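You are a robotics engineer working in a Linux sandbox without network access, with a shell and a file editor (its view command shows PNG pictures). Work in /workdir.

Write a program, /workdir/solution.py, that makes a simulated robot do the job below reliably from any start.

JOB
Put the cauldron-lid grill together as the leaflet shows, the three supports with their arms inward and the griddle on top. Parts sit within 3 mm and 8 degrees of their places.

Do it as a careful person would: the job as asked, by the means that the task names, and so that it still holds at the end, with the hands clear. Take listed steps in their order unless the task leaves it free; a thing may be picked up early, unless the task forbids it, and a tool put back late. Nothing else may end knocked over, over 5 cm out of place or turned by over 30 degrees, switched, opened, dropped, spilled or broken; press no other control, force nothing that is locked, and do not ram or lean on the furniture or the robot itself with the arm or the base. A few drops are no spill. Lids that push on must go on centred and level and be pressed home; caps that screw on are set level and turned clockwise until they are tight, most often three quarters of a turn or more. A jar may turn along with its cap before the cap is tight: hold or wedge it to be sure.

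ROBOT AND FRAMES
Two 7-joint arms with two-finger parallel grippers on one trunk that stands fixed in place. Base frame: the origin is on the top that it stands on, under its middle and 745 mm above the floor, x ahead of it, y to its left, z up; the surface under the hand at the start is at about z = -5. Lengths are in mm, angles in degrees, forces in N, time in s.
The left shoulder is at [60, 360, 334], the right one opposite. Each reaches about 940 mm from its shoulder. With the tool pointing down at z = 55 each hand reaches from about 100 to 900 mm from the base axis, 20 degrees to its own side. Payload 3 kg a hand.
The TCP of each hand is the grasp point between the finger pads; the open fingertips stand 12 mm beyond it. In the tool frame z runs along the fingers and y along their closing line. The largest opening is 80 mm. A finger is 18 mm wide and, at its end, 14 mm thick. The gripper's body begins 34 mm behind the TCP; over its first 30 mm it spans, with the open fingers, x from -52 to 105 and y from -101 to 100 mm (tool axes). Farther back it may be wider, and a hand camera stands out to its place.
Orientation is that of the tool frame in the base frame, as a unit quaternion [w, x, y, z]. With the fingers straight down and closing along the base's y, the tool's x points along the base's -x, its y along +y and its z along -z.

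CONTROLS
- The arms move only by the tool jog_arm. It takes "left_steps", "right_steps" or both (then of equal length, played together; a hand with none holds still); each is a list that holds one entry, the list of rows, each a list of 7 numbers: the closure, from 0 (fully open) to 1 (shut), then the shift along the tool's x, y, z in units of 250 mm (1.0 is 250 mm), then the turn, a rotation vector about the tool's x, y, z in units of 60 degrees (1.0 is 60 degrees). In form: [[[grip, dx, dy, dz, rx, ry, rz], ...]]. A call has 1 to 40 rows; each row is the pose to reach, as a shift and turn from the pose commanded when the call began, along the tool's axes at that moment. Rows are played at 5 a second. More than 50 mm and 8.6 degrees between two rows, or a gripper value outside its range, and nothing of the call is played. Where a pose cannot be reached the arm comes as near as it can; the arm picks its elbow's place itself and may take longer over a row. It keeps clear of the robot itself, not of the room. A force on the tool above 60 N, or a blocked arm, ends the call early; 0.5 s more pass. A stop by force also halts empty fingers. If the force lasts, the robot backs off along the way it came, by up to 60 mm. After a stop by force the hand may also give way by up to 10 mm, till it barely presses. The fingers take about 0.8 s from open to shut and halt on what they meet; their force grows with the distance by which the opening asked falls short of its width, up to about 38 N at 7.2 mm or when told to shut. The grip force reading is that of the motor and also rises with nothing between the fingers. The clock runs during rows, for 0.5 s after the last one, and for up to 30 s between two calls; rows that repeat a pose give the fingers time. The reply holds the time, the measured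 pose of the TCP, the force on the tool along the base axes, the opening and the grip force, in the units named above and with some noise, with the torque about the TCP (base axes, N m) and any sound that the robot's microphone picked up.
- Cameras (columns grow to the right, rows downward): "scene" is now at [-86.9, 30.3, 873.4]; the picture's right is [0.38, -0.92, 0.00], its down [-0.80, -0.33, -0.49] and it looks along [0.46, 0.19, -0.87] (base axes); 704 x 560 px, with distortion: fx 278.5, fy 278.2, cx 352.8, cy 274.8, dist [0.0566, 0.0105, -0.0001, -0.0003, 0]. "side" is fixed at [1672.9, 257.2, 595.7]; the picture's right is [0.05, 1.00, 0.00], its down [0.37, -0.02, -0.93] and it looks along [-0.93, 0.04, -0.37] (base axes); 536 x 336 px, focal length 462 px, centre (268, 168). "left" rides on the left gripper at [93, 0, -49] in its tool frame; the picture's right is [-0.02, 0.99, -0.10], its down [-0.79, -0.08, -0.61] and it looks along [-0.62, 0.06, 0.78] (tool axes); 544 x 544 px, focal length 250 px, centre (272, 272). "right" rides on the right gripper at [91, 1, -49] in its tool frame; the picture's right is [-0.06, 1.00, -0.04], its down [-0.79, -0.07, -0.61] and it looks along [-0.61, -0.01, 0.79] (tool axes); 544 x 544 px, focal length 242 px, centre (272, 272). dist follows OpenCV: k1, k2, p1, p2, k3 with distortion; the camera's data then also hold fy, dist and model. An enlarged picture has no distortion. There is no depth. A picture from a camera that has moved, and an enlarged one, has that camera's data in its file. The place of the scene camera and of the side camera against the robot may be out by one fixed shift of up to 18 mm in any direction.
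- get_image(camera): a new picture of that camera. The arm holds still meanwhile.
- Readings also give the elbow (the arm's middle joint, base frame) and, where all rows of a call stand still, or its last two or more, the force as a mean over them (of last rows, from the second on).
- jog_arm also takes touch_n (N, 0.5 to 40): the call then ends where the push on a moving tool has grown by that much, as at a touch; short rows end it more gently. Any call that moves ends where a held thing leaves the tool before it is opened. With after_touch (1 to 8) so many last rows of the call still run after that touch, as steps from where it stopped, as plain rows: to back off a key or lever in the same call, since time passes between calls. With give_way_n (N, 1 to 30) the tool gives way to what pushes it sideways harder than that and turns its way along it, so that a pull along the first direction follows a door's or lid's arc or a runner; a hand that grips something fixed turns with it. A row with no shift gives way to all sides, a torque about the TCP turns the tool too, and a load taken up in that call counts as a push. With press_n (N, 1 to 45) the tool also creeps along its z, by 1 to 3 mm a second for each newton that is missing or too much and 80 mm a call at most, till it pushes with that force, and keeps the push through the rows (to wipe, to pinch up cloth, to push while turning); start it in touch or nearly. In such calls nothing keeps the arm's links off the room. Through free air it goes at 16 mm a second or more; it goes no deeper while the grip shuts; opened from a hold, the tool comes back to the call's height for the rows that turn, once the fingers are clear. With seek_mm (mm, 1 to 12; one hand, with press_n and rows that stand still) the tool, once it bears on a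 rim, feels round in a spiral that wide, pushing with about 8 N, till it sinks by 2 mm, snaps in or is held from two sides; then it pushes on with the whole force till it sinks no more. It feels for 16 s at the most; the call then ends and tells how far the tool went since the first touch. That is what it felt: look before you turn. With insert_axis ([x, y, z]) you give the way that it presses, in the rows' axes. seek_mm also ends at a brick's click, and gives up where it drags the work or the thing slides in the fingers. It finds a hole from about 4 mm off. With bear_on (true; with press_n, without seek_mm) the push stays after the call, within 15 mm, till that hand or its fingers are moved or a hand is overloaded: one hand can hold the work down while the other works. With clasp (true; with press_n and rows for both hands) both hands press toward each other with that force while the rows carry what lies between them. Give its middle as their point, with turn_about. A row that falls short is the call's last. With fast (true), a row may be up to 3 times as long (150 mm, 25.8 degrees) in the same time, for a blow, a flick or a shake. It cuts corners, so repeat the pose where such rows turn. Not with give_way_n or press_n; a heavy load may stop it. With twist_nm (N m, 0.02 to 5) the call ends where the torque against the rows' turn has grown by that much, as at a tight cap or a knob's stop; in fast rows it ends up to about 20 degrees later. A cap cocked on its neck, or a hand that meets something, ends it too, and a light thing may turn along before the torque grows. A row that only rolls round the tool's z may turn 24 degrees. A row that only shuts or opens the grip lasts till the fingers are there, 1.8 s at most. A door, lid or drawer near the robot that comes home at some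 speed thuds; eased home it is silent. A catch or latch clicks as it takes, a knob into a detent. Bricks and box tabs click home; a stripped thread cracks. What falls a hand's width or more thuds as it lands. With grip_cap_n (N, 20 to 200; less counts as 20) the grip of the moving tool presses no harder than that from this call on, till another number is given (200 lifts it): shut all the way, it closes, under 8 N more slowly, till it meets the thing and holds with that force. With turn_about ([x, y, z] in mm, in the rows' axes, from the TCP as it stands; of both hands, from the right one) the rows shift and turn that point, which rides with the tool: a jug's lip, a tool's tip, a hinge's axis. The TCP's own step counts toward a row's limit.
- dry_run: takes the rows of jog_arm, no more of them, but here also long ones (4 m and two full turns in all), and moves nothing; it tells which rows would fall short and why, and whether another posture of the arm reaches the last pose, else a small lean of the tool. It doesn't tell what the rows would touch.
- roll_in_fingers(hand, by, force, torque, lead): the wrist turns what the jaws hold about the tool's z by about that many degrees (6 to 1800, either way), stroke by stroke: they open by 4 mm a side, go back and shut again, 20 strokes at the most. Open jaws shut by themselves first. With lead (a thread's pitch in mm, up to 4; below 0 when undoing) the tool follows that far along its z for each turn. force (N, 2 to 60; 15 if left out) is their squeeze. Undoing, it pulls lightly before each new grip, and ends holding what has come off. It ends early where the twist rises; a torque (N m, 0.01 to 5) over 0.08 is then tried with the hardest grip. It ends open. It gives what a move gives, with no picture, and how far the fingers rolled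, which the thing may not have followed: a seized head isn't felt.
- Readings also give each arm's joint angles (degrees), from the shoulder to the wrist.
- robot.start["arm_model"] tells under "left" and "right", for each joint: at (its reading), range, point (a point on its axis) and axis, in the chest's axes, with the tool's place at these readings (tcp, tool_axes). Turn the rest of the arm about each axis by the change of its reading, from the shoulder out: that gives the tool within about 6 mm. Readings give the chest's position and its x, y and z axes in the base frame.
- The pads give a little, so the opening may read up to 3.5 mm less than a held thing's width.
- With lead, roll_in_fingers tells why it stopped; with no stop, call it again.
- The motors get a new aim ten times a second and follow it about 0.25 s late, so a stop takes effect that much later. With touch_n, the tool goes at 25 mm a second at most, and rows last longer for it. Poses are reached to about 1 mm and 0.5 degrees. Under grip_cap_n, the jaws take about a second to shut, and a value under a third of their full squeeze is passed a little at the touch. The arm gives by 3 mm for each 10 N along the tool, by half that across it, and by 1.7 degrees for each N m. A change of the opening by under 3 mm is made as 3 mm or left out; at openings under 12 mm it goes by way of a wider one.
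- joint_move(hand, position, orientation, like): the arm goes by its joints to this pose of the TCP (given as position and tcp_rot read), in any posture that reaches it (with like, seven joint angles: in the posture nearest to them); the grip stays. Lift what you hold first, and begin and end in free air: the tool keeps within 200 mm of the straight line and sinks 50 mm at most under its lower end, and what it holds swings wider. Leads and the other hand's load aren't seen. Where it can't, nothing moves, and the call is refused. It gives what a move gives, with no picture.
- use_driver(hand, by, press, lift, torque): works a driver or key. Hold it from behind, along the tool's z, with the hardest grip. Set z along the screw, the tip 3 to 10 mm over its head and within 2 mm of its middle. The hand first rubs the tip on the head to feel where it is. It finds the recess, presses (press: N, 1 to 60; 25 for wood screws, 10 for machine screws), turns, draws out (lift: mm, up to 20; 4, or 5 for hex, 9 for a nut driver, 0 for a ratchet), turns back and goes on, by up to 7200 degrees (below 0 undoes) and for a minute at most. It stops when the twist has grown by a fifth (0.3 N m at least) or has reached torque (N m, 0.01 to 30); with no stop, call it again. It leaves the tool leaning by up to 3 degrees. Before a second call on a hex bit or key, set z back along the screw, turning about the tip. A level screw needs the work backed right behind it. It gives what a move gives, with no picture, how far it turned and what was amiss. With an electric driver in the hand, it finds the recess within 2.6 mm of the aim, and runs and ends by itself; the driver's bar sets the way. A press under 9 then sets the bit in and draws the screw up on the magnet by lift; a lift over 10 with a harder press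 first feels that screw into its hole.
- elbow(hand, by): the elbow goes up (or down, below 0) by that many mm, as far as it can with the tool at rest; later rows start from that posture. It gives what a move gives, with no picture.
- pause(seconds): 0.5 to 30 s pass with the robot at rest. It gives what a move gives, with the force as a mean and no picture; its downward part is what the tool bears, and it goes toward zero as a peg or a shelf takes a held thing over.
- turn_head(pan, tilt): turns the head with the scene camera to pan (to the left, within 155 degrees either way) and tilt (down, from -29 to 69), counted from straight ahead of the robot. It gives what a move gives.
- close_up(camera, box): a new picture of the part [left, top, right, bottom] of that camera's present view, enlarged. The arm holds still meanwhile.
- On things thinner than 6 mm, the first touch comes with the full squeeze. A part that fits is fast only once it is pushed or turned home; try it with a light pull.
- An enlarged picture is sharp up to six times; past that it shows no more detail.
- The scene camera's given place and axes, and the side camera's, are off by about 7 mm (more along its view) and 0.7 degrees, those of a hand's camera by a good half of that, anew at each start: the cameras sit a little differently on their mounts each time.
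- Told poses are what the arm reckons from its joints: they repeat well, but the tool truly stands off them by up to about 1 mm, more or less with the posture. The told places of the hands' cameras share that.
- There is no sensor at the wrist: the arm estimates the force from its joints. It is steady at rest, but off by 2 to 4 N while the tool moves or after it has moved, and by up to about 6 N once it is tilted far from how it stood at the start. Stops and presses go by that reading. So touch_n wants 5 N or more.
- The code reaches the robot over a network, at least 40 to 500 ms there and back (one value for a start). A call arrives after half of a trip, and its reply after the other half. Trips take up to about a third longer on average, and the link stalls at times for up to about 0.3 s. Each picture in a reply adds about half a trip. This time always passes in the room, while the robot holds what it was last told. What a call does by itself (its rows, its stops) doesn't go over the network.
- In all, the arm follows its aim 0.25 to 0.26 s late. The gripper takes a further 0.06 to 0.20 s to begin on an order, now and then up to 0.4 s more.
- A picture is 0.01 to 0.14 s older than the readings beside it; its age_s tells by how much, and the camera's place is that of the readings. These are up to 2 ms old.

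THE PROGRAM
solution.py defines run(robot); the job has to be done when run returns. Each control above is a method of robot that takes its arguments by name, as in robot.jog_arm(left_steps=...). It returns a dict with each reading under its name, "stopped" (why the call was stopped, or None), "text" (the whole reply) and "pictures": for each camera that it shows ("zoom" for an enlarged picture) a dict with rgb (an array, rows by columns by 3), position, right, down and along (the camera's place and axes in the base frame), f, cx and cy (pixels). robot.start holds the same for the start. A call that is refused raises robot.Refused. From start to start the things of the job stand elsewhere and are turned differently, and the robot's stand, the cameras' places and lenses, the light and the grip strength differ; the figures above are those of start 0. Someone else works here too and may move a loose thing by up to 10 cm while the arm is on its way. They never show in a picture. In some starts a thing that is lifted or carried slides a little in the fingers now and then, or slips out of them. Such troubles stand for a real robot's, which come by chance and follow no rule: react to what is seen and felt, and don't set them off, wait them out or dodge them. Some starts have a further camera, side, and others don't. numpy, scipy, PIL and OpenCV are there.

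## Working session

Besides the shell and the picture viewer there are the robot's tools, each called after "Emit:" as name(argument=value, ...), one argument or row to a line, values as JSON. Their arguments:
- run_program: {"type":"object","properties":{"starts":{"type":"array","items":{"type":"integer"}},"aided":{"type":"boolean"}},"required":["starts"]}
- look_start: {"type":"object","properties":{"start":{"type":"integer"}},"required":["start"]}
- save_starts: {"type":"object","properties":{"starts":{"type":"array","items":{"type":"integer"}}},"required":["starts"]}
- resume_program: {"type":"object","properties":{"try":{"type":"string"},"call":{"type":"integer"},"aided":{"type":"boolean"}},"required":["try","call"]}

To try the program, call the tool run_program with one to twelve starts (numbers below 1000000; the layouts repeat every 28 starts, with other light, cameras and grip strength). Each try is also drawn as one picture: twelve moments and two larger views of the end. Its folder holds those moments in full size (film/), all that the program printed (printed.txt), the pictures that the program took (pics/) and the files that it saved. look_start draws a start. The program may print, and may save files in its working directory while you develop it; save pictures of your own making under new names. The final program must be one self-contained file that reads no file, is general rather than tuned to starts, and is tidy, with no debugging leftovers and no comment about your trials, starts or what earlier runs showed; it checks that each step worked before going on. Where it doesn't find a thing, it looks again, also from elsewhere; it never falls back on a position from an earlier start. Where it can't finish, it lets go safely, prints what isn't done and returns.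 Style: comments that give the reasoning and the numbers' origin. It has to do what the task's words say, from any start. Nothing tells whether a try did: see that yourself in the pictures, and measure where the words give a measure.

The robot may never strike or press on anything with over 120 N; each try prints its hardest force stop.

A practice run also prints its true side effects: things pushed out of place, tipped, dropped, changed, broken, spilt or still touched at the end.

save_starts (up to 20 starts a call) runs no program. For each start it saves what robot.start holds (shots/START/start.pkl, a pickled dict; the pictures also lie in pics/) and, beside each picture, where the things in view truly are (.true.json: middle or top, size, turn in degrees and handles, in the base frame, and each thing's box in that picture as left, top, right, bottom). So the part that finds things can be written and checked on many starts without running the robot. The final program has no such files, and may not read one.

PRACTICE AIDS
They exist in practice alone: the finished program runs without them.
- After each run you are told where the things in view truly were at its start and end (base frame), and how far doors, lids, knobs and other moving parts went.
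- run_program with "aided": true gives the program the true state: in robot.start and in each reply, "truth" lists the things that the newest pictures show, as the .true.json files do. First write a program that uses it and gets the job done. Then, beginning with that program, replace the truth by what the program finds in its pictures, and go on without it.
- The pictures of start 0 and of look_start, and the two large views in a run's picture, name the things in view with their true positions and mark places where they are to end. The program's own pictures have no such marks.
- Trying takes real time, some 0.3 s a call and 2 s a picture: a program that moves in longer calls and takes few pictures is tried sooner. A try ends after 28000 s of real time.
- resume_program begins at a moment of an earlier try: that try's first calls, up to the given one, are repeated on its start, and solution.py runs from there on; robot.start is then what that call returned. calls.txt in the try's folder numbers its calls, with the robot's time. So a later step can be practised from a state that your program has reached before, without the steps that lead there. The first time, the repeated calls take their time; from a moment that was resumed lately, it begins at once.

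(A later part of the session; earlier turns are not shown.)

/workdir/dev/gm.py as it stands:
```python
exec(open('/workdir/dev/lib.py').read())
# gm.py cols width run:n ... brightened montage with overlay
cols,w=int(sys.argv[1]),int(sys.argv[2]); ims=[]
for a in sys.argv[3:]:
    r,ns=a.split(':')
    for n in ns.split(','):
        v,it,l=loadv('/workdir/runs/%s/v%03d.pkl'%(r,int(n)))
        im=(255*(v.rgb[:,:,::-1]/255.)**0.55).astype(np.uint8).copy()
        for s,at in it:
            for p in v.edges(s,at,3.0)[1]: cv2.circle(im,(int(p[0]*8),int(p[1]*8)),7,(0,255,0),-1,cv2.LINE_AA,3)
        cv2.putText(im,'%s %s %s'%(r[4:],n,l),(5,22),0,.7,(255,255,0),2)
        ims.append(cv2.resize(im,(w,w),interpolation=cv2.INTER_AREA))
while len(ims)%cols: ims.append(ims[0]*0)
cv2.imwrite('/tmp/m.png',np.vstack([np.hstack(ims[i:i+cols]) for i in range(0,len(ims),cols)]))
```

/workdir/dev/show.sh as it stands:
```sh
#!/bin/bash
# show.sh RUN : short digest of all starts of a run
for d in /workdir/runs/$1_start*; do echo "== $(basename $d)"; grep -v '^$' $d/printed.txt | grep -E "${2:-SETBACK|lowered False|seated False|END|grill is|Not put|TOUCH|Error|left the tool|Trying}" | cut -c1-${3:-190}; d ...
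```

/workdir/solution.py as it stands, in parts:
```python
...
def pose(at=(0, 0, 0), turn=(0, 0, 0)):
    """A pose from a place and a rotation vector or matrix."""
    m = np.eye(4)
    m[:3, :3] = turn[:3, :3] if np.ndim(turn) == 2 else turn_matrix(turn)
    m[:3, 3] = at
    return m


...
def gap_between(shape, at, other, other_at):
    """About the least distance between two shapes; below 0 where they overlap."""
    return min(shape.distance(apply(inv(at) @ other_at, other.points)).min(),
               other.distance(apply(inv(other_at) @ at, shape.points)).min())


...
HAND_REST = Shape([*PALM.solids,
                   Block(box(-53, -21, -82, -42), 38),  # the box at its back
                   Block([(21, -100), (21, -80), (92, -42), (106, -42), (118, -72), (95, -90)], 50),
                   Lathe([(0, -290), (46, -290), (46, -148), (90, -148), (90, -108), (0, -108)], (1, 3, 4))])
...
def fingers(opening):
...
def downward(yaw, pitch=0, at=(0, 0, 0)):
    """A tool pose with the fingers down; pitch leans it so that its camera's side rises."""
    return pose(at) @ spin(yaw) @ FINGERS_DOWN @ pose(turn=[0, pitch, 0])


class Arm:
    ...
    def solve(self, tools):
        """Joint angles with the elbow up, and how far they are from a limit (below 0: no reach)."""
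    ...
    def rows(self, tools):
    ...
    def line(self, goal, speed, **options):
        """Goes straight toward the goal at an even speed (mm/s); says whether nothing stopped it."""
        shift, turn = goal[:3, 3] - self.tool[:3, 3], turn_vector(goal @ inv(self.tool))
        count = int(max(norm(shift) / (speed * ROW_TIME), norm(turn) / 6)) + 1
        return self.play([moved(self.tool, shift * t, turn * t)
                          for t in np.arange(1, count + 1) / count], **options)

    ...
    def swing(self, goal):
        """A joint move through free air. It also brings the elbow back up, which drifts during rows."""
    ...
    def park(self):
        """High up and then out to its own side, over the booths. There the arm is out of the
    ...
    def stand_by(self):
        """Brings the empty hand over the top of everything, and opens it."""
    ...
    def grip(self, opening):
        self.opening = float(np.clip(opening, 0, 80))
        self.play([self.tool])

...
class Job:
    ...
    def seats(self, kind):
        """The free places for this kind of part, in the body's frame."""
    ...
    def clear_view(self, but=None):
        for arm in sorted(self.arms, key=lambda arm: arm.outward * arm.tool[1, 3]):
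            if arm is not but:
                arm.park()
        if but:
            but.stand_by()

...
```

Emit:
run_program(
  starts=[108,112,113,114,115,116,117,119],
  aided=true,
)

```text
start 108: the program ran to its end; ended at 1517 s after 856 calls; force stops 0; side effects: none; picture: runs/028_start108/film.png
truly, at the start (base frame, mm): grill body middle [455.0, 56.0, 40.0], turned 6.0 degrees; drip pan middle [193.0, -11.0, 17.0], turned 27.0 degrees; burner head middle [651.0, 49.0, 30.0], turned 61.0 degrees; flame ring middle [723.0, 63.0, 11.0], turned 89.0 degrees; burner cap middle [796.0, 89.0, 11.0], turned 45.0 degrees; lid support middle [123.0, 126.0, 56.0], turned 101.0 degrees; lid support middle [180.0, 137.0, 56.0], turned 101.0 degrees; lid support middle [237.0, 148.0, 56.0], turned 101.0 degrees; cauldron lid griddle middle [691.0, 206.0, 31.0], turned 4.0 degrees; grill leaflet middle [588.0, 407.0, 121.0], turned 12.0 degrees; burner parts board middle [694.0, 153.0, -1.0], turned 18.0 degrees
truly, at the end (base frame, mm): grill body middle [453.0, 56.0, 40.0], turned 5.0 degrees; drip pan middle [453.0, 60.0, 59.0], turned 21.0 degrees; burner head middle [453.0, 60.0, 91.0], turned 66.0 degrees; flame ring middle [453.0, 60.0, 103.0], turned 108.0 degrees; burner cap middle [594.0, 4.0, 2.0], turned -116.0 degrees; lid support middle [123.0, 126.0, 56.0], turned 101.0 degrees; lid support middle [180.0, 137.0, 56.0], turned 101.0 degrees; lid support middle [237.0, 148.0, 56.0], turned 101.0 degrees; cauldron lid griddle middle [692.0, 207.0, 31.0], turned 4.0 degrees

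start 112: the program ran to its end; ended at 910 s after 605 calls; force stops 0; side effects: none; picture: runs/028_start112/film.png
truly, at the start (base frame, mm): grill body middle [425.0, 184.0, 40.0], turned 26.0 degrees; drip pan middle [240.0, 50.0, 17.0], turned -163.0 degrees; burner head middle [590.0, 319.0, 31.0], turned -103.0 degrees; flame ring middle [688.0, 266.0, 12.0], turned 143.0 degrees; burner cap middle [777.0, 342.0, 11.0], turned 14.0 degrees; lid support middle [87.0, 114.0, 55.0], turned 128.0 degrees; lid support middle [132.0, 150.0, 55.0], turned 128.0 degrees; lid support middle [176.0, 185.0, 55.0], turned 128.0 degrees; cauldron lid griddle middle [593.0, 475.0, 32.0], turned 85.0 degrees; grill leaflet middle [395.0, 565.0, 121.0], turned 34.0 degrees; burner parts board middle [619.0, 360.0, 0.0], turned 34.0 degrees
truly, at the end (base frame, mm): grill body middle [425.0, 184.0, 40.0], turned 26.0 degrees; drip pan middle [424.0, 188.0, 58.0], turned 177.0 degrees; burner head middle [424.0, 188.0, 89.0], turned -127.0 degrees; flame ring middle [424.0, 188.0, 101.0], turned 125.0 degrees; burner cap middle [424.0, 188.0, 115.0], turned -8.0 degrees; lid support middle [382.0, 125.0, 97.0], turned -124.0 degrees; lid support middle [499.0, 183.0, 97.0], turned -4.0 degrees; lid support middle [390.0, 255.0, 97.0], turned 116.0 degrees; cauldron lid griddle middle [424.0, 188.0, 164.0], turned 51.0 degrees

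start 113: the program ran to its end; ended at 911 s after 644 calls; force stops 0; side effects: none; picture: runs/028_start113/film.png
truly, at the start (base frame, mm): grill body middle [437.0, 155.0, 36.0], turned 132.0 degrees; drip pan middle [217.0, -17.0, 14.0], turned 55.0 degrees; burner head middle [651.0, 258.0, 29.0], turned -95.0 degrees; flame ring middle [732.0, 369.0, 11.0], turned 112.0 degrees; burner cap middle [465.0, 369.0, 11.0], turned 65.0 degrees; lid support middle [109.0, 57.0, 51.0], turned 132.0 degrees; lid support middle [149.0, 93.0, 51.0], turned 132.0 degrees; lid support middle [188.0, 130.0, 51.0], turned 132.0 degrees; cauldron lid griddle middle [579.0, 428.0, 30.0], turned -23.0 degrees; grill leaflet middle [388.0, 579.0, 122.0], turned 38.0 degrees; burner parts board middle [605.0, 353.0, -1.0], turned 43.0 degrees
truly, at the end (base frame, mm): grill body middle [437.0, 155.0, 36.0], turned 132.0 degrees; drip pan middle [435.0, 152.0, 53.0], turned 95.0 degrees; burner head middle [435.0, 152.0, 82.0], turned -113.0 degrees; flame ring middle [435.0, 152.0, 94.0], turned 79.0 degrees; burner cap middle [434.0, 153.0, 107.0], turned 33.0 degrees; lid support middle [381.0, 105.0, 90.0], turned -138.0 degrees; lid support middle [503.0, 131.0, 90.0], turned -18.0 degrees; lid support middle [420.0, 223.0, 90.0], turned 102.0 degrees; cauldron lid griddle middle [434.0, 152.0, 154.0], turned -57.0 degrees

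start 114: the program ran to its end; ended at 879 s after 595 calls; force stops 0; side effects: none; picture: runs/028_start114/film.png
truly, at the start (base frame, mm): grill body middle [499.0, -9.0, 42.0], turned -161.0 degrees; drip pan middle [242.0, -8.0, 19.0], turned 173.0 degrees; burner head middle [683.0, 7.0, 33.0], turned 37.0 degrees; flame ring middle [859.0, 114.0, 14.0], turned 78.0 degrees; burner cap middle [758.0, 30.0, 14.0], turned 136.0 degrees; lid support middle [167.0, 160.0, 57.0], turned 92.0 degrees; lid support middle [224.0, 162.0, 57.0], turned 92.0 degrees; lid support middle [282.0, 164.0, 57.0], turned 92.0 degrees; cauldron lid griddle middle [744.0, 222.0, 34.0], turned 30.0 degrees; grill leaflet middle [656.0, 435.0, 124.0], turned 12.0 degrees; burner parts board middle [740.0, 141.0, 2.0], turned 20.0 degrees
truly, at the end (base frame, mm): grill body middle [499.0, -9.0, 42.0], turned -161.0 degrees; drip pan middle [501.0, -12.0, 60.0], turned 132.0 degrees; burner head middle [501.0, -12.0, 92.0], turned 40.0 degrees; flame ring middle [501.0, -12.0, 104.0], turned 52.0 degrees; burner cap middle [501.0, -13.0, 118.0], turned 107.0 degrees; lid support middle [526.0, -85.0, 100.0], turned -71.0 degrees; lid support middle [425.0, 2.0, 100.0], turned 170.0 degrees; lid support middle [550.0, 45.0, 100.0], turned 49.0 degrees; cauldron lid griddle middle [500.0, -13.0, 168.0], turned 4.0 degrees

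start 115: the program ran to its end; ended at 785 s after 528 calls; force stops 0; side effects: none; picture: runs/028_start115/film.png
truly, at the start (base frame, mm): grill body middle [427.0, 157.0, 40.0], turned 30.0 degrees; drip pan middle [254.0, -55.0, 17.0], turned 14.0 degrees; burner head middle [593.0, 190.0, 31.0], turned 2.0 degrees; flame ring middle [501.0, 350.0, 12.0], turned 74.0 degrees; burner cap middle [695.0, 267.0, 12.0], turned -147.0 degrees; lid support middle [104.0, 108.0, 56.0], turned 122.0 degrees; lid support middle [153.0, 138.0, 56.0], turned 122.0 degrees; lid support middle [201.0, 168.0, 56.0], turned 122.0 degrees; cauldron lid griddle middle [684.0, 426.0, 32.0], turned -179.0 degrees; grill leaflet middle [450.0, 546.0, 124.0], turned 31.0 degrees; burner parts board middle [646.0, 325.0, 0.0], turned 29.0 degrees; grill parts board middle [201.0, 59.0, 9.0], turned 32.0 degrees
truly, at the end (base frame, mm): grill body middle [427.0, 157.0, 40.0], turned 30.0 degrees; drip pan middle [424.0, 160.0, 59.0], turned 58.0 degrees; burner head middle [425.0, 161.0, 90.0], turned -13.0 degrees; flame ring middle [425.0, 161.0, 102.0], turned 54.0 degrees; burner cap middle [425.0, 161.0, 116.0], turned -162.0 degrees; lid support middle [386.0, 95.0, 98.0], turned -120.0 degrees; lid support middle [500.0, 160.0, 98.0], turned -1.0 degrees; lid support middle [387.0, 228.0, 98.0], turned 120.0 degrees; cauldron lid griddle middle [424.0, 161.0, 166.0], turned 150.0 degrees

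start 116: the program ran to its end; ended at 894 s after 564 calls; force stops 0; side effects: none; picture: runs/028_start116/film.png
truly, at the start (base frame, mm): grill body middle [473.0, -114.0, 39.0], turned -11.0 degrees; drip pan middle [181.0, -127.0, 15.0], turned -50.0 degrees; burner head middle [628.0, -279.0, 29.0], turned -54.0 degrees; flame ring middle [714.0, -258.0, 9.0], turned 30.0 degrees; burner cap middle [815.0, -301.0, 9.0], turned -9.0 degrees; lid support middle [179.0, 65.0, 55.0], turned 74.0 degrees; lid support middle [236.0, 49.0, 55.0], turned 74.0 degrees; lid support middle [293.0, 33.0, 55.0], turned 74.0 degrees; cauldron lid griddle middle [828.0, -131.0, 30.0], turned 50.0 degrees; grill leaflet middle [762.0, 133.0, 127.0], turned -14.0 degrees; burner parts board middle [721.0, -173.0, -3.0], turned -11.0 degrees
truly, at the end (base frame, mm): grill body middle [473.0, -113.0, 39.0], turned -11.0 degrees; drip pan middle [475.0, -109.0, 58.0], turned -3.0 degrees; burner head middle [474.0, -109.0, 91.0], turned -35.0 degrees; flame ring middle [474.0, -108.0, 103.0], turned 58.0 degrees; burner cap middle [474.0, -109.0, 117.0], turned 28.0 degrees; lid support middle [400.0, -135.0, 99.0], turned -161.0 degrees; lid support middle [534.0, -161.0, 99.0], turned -41.0 degrees; lid support middle [489.0, -32.0, 99.0], turned 79.0 degrees; cauldron lid griddle middle [475.0, -109.0, 169.0], turned 69.0 degrees

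start 117: the program ran to its end; ended at 887 s after 516 calls; force stops 0; side effects: none; picture: runs/028_start117/film.png
truly, at the start (base frame, mm): grill body middle [427.0, 173.0, 32.0], turned 32.0 degrees; drip pan middle [324.0, -61.0, 11.0], turned -104.0 degrees; burner head middle [615.0, 259.0, 24.0], turned 38.0 degrees; flame ring middle [713.0, 285.0, 7.0], turned -63.0 degrees; burner cap middle [757.0, 341.0, 7.0], turned 99.0 degrees; lid support middle [153.0, 63.0, 46.0], turned 121.0 degrees; lid support middle [196.0, 89.0, 46.0], turned 121.0 degrees; lid support middle [240.0, 115.0, 45.0], turned 121.0 degrees; cauldron lid griddle middle [690.0, 475.0, 25.0], turned 4.0 degrees; grill leaflet middle [468.0, 591.0, 117.0], turned 37.0 degrees; burner parts board middle [636.0, 373.0, -4.0], turned 32.0 degrees
truly, at the end (base frame, mm): grill body middle [427.0, 173.0, 32.0], turned 32.0 degrees; drip pan middle [425.0, 177.0, 48.0], turned -73.0 degrees; burner head middle [425.0, 176.0, 76.0], turned 25.0 degrees; flame ring middle [426.0, 176.0, 86.0], turned -81.0 degrees; burner cap middle [425.0, 176.0, 98.0], turned 70.0 degrees; lid support middle [493.0, 178.0, 83.0], turned 2.0 degrees; lid support middle [389.0, 234.0, 83.0], turned 121.0 degrees; lid support middle [393.0, 117.0, 83.0], turned -118.0 degrees; cauldron lid griddle middle [425.0, 176.0, 143.0], turned -39.0 degrees

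start 119: the program ran to its end; ended at 831 s after 560 calls; force stops 0; side effects: none; picture: runs/028_start119/film.png
truly, at the start (base frame, mm): grill body middle [394.0, -248.0, 35.0], turned -36.0 degrees; drip pan middle [177.0, -186.0, 13.0], turned -54.0 degrees; burner head middle [475.0, -385.0, 27.0], turned -8.0 degrees; flame ring middle [649.0, -500.0, 9.0], turned -162.0 degrees; burner cap middle [565.0, -460.0, 9.0], turned 74.0 degrees; lid support middle [182.0, -9.0, 49.0], turned 61.0 degrees; lid support middle [229.0, -35.0, 49.0], turned 61.0 degrees; lid support middle [276.0, -61.0, 49.0], turned 61.0 degrees; cauldron lid griddle middle [714.0, -312.0, 28.0], turned -54.0 degrees; grill leaflet middle [744.0, -97.0, 118.0], turned -32.0 degrees; burner parts board middle [635.0, -365.0, -3.0], turned -32.0 degrees
truly, at the end (base frame, mm): grill body middle [394.0, -248.0, 35.0], turned -36.0 degrees; drip pan middle [398.0, -245.0, 52.0], turned -14.0 degrees; burner head middle [397.0, -245.0, 81.0], turned 15.0 degrees; flame ring middle [397.0, -245.0, 92.0], turned -154.0 degrees; burner cap middle [398.0, -244.0, 105.0], turned 112.0 degrees; lid support middle [426.0, -310.0, 88.0], turned -66.0 degrees; lid support middle [439.0, -187.0, 89.0], turned 54.0 degrees; lid support middle [326.0, -237.0, 88.0], turned 174.0 degrees; cauldron lid griddle middle [398.0, -245.0, 152.0], turned 15.0 degrees
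```

```bash
cd /workdir; dev/show.sh 028 "SETBACK|seated False|Not put|Error" 110 | grep -v "did not arrive (stopped in row"; grep -c "lowered False" runs/028_start*/printed.txt | tr '\n' ' '; grep -v '^$' runs/028_start108/printed.txt | sed -n '/STEP burner cap/,$p' | grep -A12 -m1 "lowered" | cut -c1-150
```

```text
== 028_start108
[ 401] SETBACK the drip pan is not in the fingers
[ 723] SETBACK the burner cap is not in the fingers
[ 926] SETBACK the burner cap doesn't go down into its place
[1109] SETBACK the burner cap doesn't go down into its place
[1300] SETBACK the burner cap doesn't go down into its place
[1473] SETBACK the burner cap doesn't go down into its place
[1644] SETBACK the burner cap doesn't go down into its place
Not put on: burner cap, lid support, lid support, lid support, griddle.
== 028_start112
[ 930]  seated False [0.7 4.5 1.2] tilt 5.3 yaw 0
[ 930] SETBACK the lid support doesn't sit right
[ 940]  seated False [0.4 4.9 1.4] tilt 5.4 yaw 0
== 028_start113
[1048]  seated False [-1.4  1.2  0.7] tilt 0.1 yaw -164
[1048] SETBACK the griddle doesn't sit right
[1058]  seated False [-1.8  1.2  0.5] tilt 0.1 yaw -164
== 028_start114
[ 622] SETBACK the burner cap is not in the fingers
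== 028_start115
[ 943]  seated False [-1.8  0.2 -0.2] tilt 0.1 yaw -60
[ 943] SETBACK the griddle doesn't sit right
== 028_start116
[ 966]  seated False [0.6 1.8 0.1] tilt 0.2 yaw 30
[ 966] SETBACK the griddle doesn't sit right
[ 977]  seated False [0.5 1.8 0.1] tilt 0.3 yaw 0
== 028_start117
== 028_start119
[ 373] SETBACK the drip pan is not in the fingers
runs/028_start108/printed.txt:42 runs/028_start112/printed.txt:1 runs/028_start113/printed.txt:8 runs/028_start114/printed.txt:0 runs/028_start115/printed.txt:0 runs/028_start116/printed.txt:0 runs/028_start117/printed.txt:0 runs/028_start119/printed.txt:0 [ 839]   lowered False [-0.1  0.   9.5]
[ 843]     l n2 ->[456.6  60.8 182.3] err [-0.6 -0.3 -0. ] rot 0.3 gap 59.7 F [-0.  0. -2.] T  
[ 843]   held burner cap 60 first 0.82 best 0.82 [-0.01  0.01  0.  ] [ 0.02 -0.06  0.01]
[ 844]   fit aim [61] found 0.67 [0.21 0.21 0.13] [ 0.  0. -0.] 
[ 847]     l n9 ->[456.7  60.7 140.3] err [0.2 0.1 0.7] rot 0.2 gap 59.7 F [ 0. -0. -1.] T  
[ 848]     l n1 ->[456.7  60.7 136.3] err [-0.   0.1 -0.6] rot 0.1 gap 59.7 F [-0.  0. -1.] T  
[ 850]     l n1 ->[456.7  60.7 134.3] err [ 0.3 -0.4  0.3] rot 0.2 gap 59.7 F [-1.  0. -1.] T  
[ 852]     l n4 ->[456.7  60.7 128.3] err [ 0.8 -0.6  6.3] rot 0.2 gap 59.7 F [-0.  2. -1.] T stopped in row 4 (left hand): TOUCH 
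[ 852]   lowered False [ 0.7 -0.6  9.6]
[ 855]     l n2 ->[456.7  60.7 182.3] err [-0.2 -0.2 -0.3] rot 0.2 gap 59.7 F [ 0.  0. -1.] T  
[ 856]   held burner cap 62 first 0.83 best 0.83 [ 0.01  0.01 -0.01] [-0.    0.05 -0.  ]
[ 857]   fit aim [63] found 0.76 [0.32 0.07 0.12] [ 0. -0.  0.] 
[ 860]     l n9 ->[455.9  60.7 140.3] err [ 0.3 -0.   0.3] rot 0.2 gap 59.7 F [-2.  1. -1.] T  
```

```bash
cd /workdir && grep -v '^$' runs/028_start108/printed.txt | sed -n '/STEP burner cap/,$p' | head -60 | grep -E "plan|held|find|SETB|left the|fit pick" | cut -c1-150|head -14; echo; grep -h "left the" runs/0{19,2?}_start*/printed.txt | grep -v SETB | cut -c1-75; python3 dev/gm.py 3 350 028_start108:54,60,61
```

```text
[ 696]   find burner cap [42, 43] [1.16, 1.33] 1.24 [796.3  88.5   3.7] tilt 1; off [ 1. -0. -1.]
[ 702]  plan burner cap left cost 11.1 width 60.1 pitch -0 yaw -15 seat [ 0.   -0.   62.34] [  0.   0. -30.]
[ 708]   fit pick [44] found 0.93 [ 0.24  0.01 -0.32] [ 0. -0. -0.] like 1.24
[ 719]   held burner cap 45 first 0.76 best 0.76 [-0.01 -0.16 -0.2 ] [-0.49 -0.72 -0.  ]
[ 723]     l n14 ->[455.3  60.3 155.1] err [101.    8.9   1.8] rot 6.5 gap 0.0 F [-2.  1.  0.]  stopped in row 9 (left hand): the held thing left the 
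[ 723] SETBACK the left hand did not arrive (stopped in row 9 (left hand): the held thing left the tool; the commanded pose is now the measured one)
[ 723] SETBACK the burner cap is not in the fingers
[ 757]   find burner cap [46, 47] [0.3, 0.14] 0.22 [566.9  92.3   3.1] tilt 1; 0.19 [555.1  69.3   6. ] tilt 1; off [-30.  89.   7.]
[ 758]   find burner cap [48, 49] [0.1, 0.53] 0.32 [580.   67.   71.6] tilt 29; 0.28 [566.   91.4  67.8] tilt 27; off [-20.  63.  75.]
[ 771]   find burner cap [50, 51] [0.15, 1.02] 0.58 [594.1  13.6   4.3] tilt 6; 0.31 [453.7  60.  110.8] tilt 2; off [-3. 11.  8.]
[ 785]   find burner cap [52, 53] [1.01, 1.04] 1.02 [597.1   2.9  -2.7] tilt 0; off [ 0. -0.  1.]
[ 799]  plan burner cap left cost 33.9 width 60.1 pitch 20 yaw -1 seat [ 0.    0.   62.34] [  0.   0. -15.]
[ 807]   fit pick [54] found 0.89 [ 0.27 -0.45 -0.25] [-0.  0. -0.] like 1.13

[ 429]     l n5 ->[732.9 370.7  42.8] err [ 0.3 -0.1 -0.1] rot 0.2 gap 0.0 
[ 814]     r n6 ->[ 714.3 -292.9  208.1] err [  0.    0.  -52.1] rot 0.2 ga
[ 279]     l n5 ->[253.6 -42.9  46. ] err [-0.2  0.   0.4] rot 0.0 gap 0.0 
[ 300]     l n11 ->[ 378.3 -200.1  141.8] err [-49.2  18.4   0.2] rot 4.4 g
[ 606]     r n6 ->[168.6  74.9 259.7] err [ -0.5  -0.3 -62.2] rot 0.6 gap 0
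[ 774]     l n6 ->[784.5 179.1 205.4] err [  0.1  -0.2 -50.6] rot 0.2 gap 0
[ 675]     l n4 ->[888.7 125.   73.4] err [-0.4  0.4  0.4] rot 0.3 gap 0.0 
[ 560]     l n5 ->[663.7 316.1  43.7] err [ 0.1 -0.1 -0.4] rot 0.0 gap 32.2
[ 400]     l n5 ->[605.7 183.  153.4] err [ -0.3  -0.8 -31.4] rot 0.5 gap 0
[ 542]     l n5 ->[531.7 308.1  47.6] err [-0.1  0.5 -0.3] rot 0.1 gap 40.9
[ 587]     r n5 ->[531.7 307.5 148.6] err [  0.5   0.6 -35.6] rot 0.4 gap 3
[ 597]     l n5 ->[718.4 314.7 157.1] err [ 0.8 -0.4 -0.7] rot 0.1 gap 0.0 
[ 593]     l n5 ->[749.6 303.6 151. ] err [-0.3 -0.4 -2.8] rot 0.1 gap 0.0 
[ 949]     l n5 ->[550.5 386.   75.4] err [ 0.3 -0.1  0.2] rot 0.1 gap 3.8 
[ 815]     r n6 ->[155.4 116.6 237.2] err [  0.3  -0.9 -66.7] rot 0.1 gap 0
[ 388]     r n5 ->[280.4 -13.   48.3] err [ 0.1 -0.1 -0.9] rot 0.2 gap 0.0 
[ 401]     l n12 ->[455.2  60.  150.2] err [-65.8 -16.3  -0.1] rot 12.7 gap
[ 723]     l n14 ->[455.3  60.3 155.1] err [101.    8.9   1.8] rot 6.5 gap 
[ 622]     l n5 ->[758.3  30.  154.8] err [-0.3  0.3 -9.3] rot 0.2 gap 0.0 
[ 373]     l n4 ->[ 175.7 -185.5  140.8] err [ -0.2  -0.3 -21.3] rot 0.0 ga
```

View /tmp/m.png

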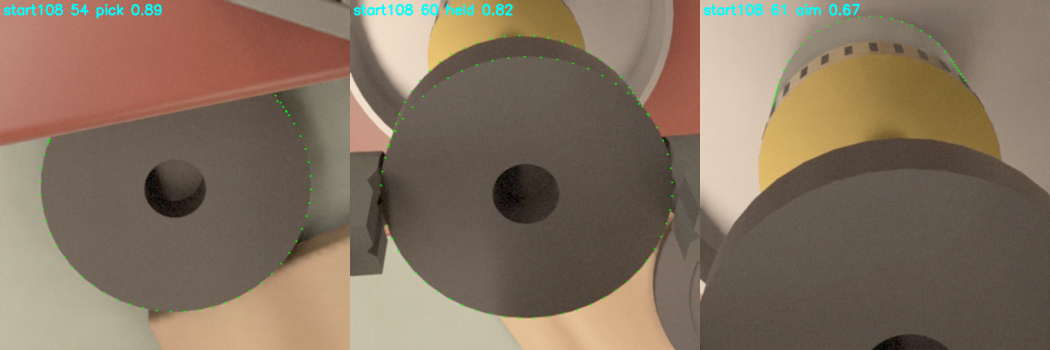

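```bash
cd /workdir && cp -r src dev/src_ctx6
cat src/*.py > solution.py; cat >> solution.py <<'E'

def run(robot):
    np.set_printoptions(precision=1,suppress=True)
    job=Job(robot); job.clear_view(); L,R=job.arms
    def go(a,t):
        print(a.side,*a.solve([t])); a.stand_by(); a.swing(t); print('  at',a.joints,(a.tool-t)[:3,3],a.force)
    def closer(a,t):
        for d in (60,40,30,20,10,0,-8):
            g=t@pose([0,0,-d]); txt=robot.dry_run(**a.rows([g]))['text']
            a.line(g,40,touch_n=12); print('  d',d,(a.tool-g)[:3,3],a.force,a.stopped,txt[:110] if 'short' in txt else '')
        a.line(t@pose([0,0,-130]),100)
    c=pose([500,0,450])
    a=c@pose(turn=[-90,0,0])@downward(0)@pose([0,0,-3]); b=c@pose(turn=[90,0,0])@downward(90)@pose([0,0,-3])
    go(L,a); L.grip(57); go(R,b@pose([0,0,-130])); closer(R,b)
    R.park(); L.park()
    # support: taker (right) from the top by cheeks, giver (left) from a cheek, leaning to the peg
    H=c@pose(turn=[55,0,0])
    for z,pit in ((30,110),):
        g2=downward(0,0,[0,0,67.5])@pose([0,0,-3]); g1=downward(90,pit,[0,0,z])@pose([0,0,-3])
        print('axes',(H@g1)[:3,2],(H@g2)[:3,2],[gap_between(s,g1,t,g2) for s in (fingers(15),HAND_REST) for t in (fingers(30),HAND_REST)])
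        go(L,H@g1); L.grip(15); go(R,H@g2@pose([0,0,-130])); R.grip(30); closer(R,H@g2)
    R.park(); L.park()
E
```

```text
(no output)
```

Emit:
run_program(
  starts=[0],
  aided=true,
)

```text
start 0: the program ran to its end; ended at 100 s after 56 calls; force stops 0; side effects: none; picture: runs/029_start0/film.png
truly, at the start (base frame, mm): grill body middle [425.0, 184.0, 40.0], turned 26.0 degrees; drip pan middle [240.0, 50.0, 17.0], turned -163.0 degrees; burner head middle [590.0, 319.0, 31.0], turned -103.0 degrees; flame ring middle [688.0, 266.0, 12.0], turned 143.0 degrees; burner cap middle [777.0, 342.0, 11.0], turned 14.0 degrees; lid support middle [87.0, 114.0, 55.0], turned 128.0 degrees; lid support middle [132.0, 150.0, 55.0], turned 128.0 degrees; lid support middle [176.0, 185.0, 55.0], turned 128.0 degrees; cauldron lid griddle middle [593.0, 474.0, 32.0], turned 85.0 degrees; grill leaflet middle [395.0, 565.0, 121.0], turned 34.0 degrees; burner parts board middle [619.0, 360.0, 0.0], turned 34.0 degrees
truly, at the end (base frame, mm): grill body middle [425.0, 184.0, 40.0], turned 26.0 degrees; drip pan middle [240.0, 50.0, 17.0], turned -163.0 degrees; burner head middle [590.0, 319.0, 31.0], turned -103.0 degrees; flame ring middle [688.0, 266.0, 12.0], turned 143.0 degrees; burner cap middle [777.0, 342.0, 11.0], turned 14.0 degrees; lid support middle [87.0, 114.0, 55.0], turned 128.0 degrees; lid support middle [132.0, 150.0, 55.0], turned 128.0 degrees; lid support middle [176.0, 185.0, 55.0], turned 128.0 degrees; cauldron lid griddle middle [593.0, 474.0, 32.0], turned 85.0 degrees
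left [[ 22.6  -7.9  -0.5 133.2 103.2  72.1 -37.5]] [40.8]
  at [ 20.1  -7.9   1.7 133.2 103.1  72.8 -37.5] [-0.5  0.9  0.1] [-0.2  1.  -3. ]
right [[   3.9  -12.8   -0.7  138.8   91.7   87.3 -126. ]] [35.2]
  at [   4.2  -12.5   -1.1  138.6   91.6   87.6 -126.3] [ 0.9  0.  -0.3] [-1.9 -4.4 -0.3]
  d 60 [-0.4  0.1  0. ] [ 0.4 -4.9 -0.7] None 
  d 40 [ 0.2 -0.3  0.5] [-0.6 -5.4 -1.6] None 
  d 30 [0.2 0.5 0.1] [-0.5 -4.9 -1.4] None 
  d 20 [-0.3 -0.9 -0.5] [-1.2 -4.7 -1.3] None 
  d 10 [-0.2  0.9  0.4] [-1.1 -4.9 -0.5] None 
  d 0 [ 0.6 -0.3 -0.8] [-1.  -5.  -1.3] None 
  d -8 [-0.3  0.1  0.4] [-1.6 -4.8 -0.6] None 
axes [-0.  -0.8 -0.6] [ 0.   0.8 -0.6] [np.float64(17.050952932186902), np.float64(53.901946638615556), np.float64(24.157361413151), np.float64(-10.433444824750907)]
left [[ 31.6 -10.2  -0.2 122.4  62.1  52.3  87.6]] [31.4]
  at [ 29.6 -10.1   1.7 122.4  62.8  52.4  87.2] [ 0.  -0.7 -0. ] [ 0.6  0.6 -2.2]
right [[  5.8 -21.3  -0.8 119.1  55.3  81.4  -3.5]] [54.9]
  at [  6.  -21.4  -1.  119.1  55.   81.3  -3.4] [-0.1 -0.8  0.5] [ 0.6 -4.9  0.2]
  d 60 [ 0.3  0.4 -0.6] [-1.9 -3.1 -0.7] None 
  d 40 [ 0.3 -0.8  0.2] [-1.2 -4.2 -0.5] None 
  d 30 [-0.8  0.5 -0.4] [-1.1 -3.9 -0.1] None 
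  d 20 [ 0.2 -0.4  0.3] [-1.1 -3.3  0.6] None 
  d 10 [ 0.2  0.2 -0.3] [-1.8 -3.6 -0.4] None 
  d 0 [-0.2  0.2  0.8] [-1.7 -4.2 -0.4] None 
  d -8 [ 0.5 -2.1  1.9] [-1.6 -7.3  4.4] None
```

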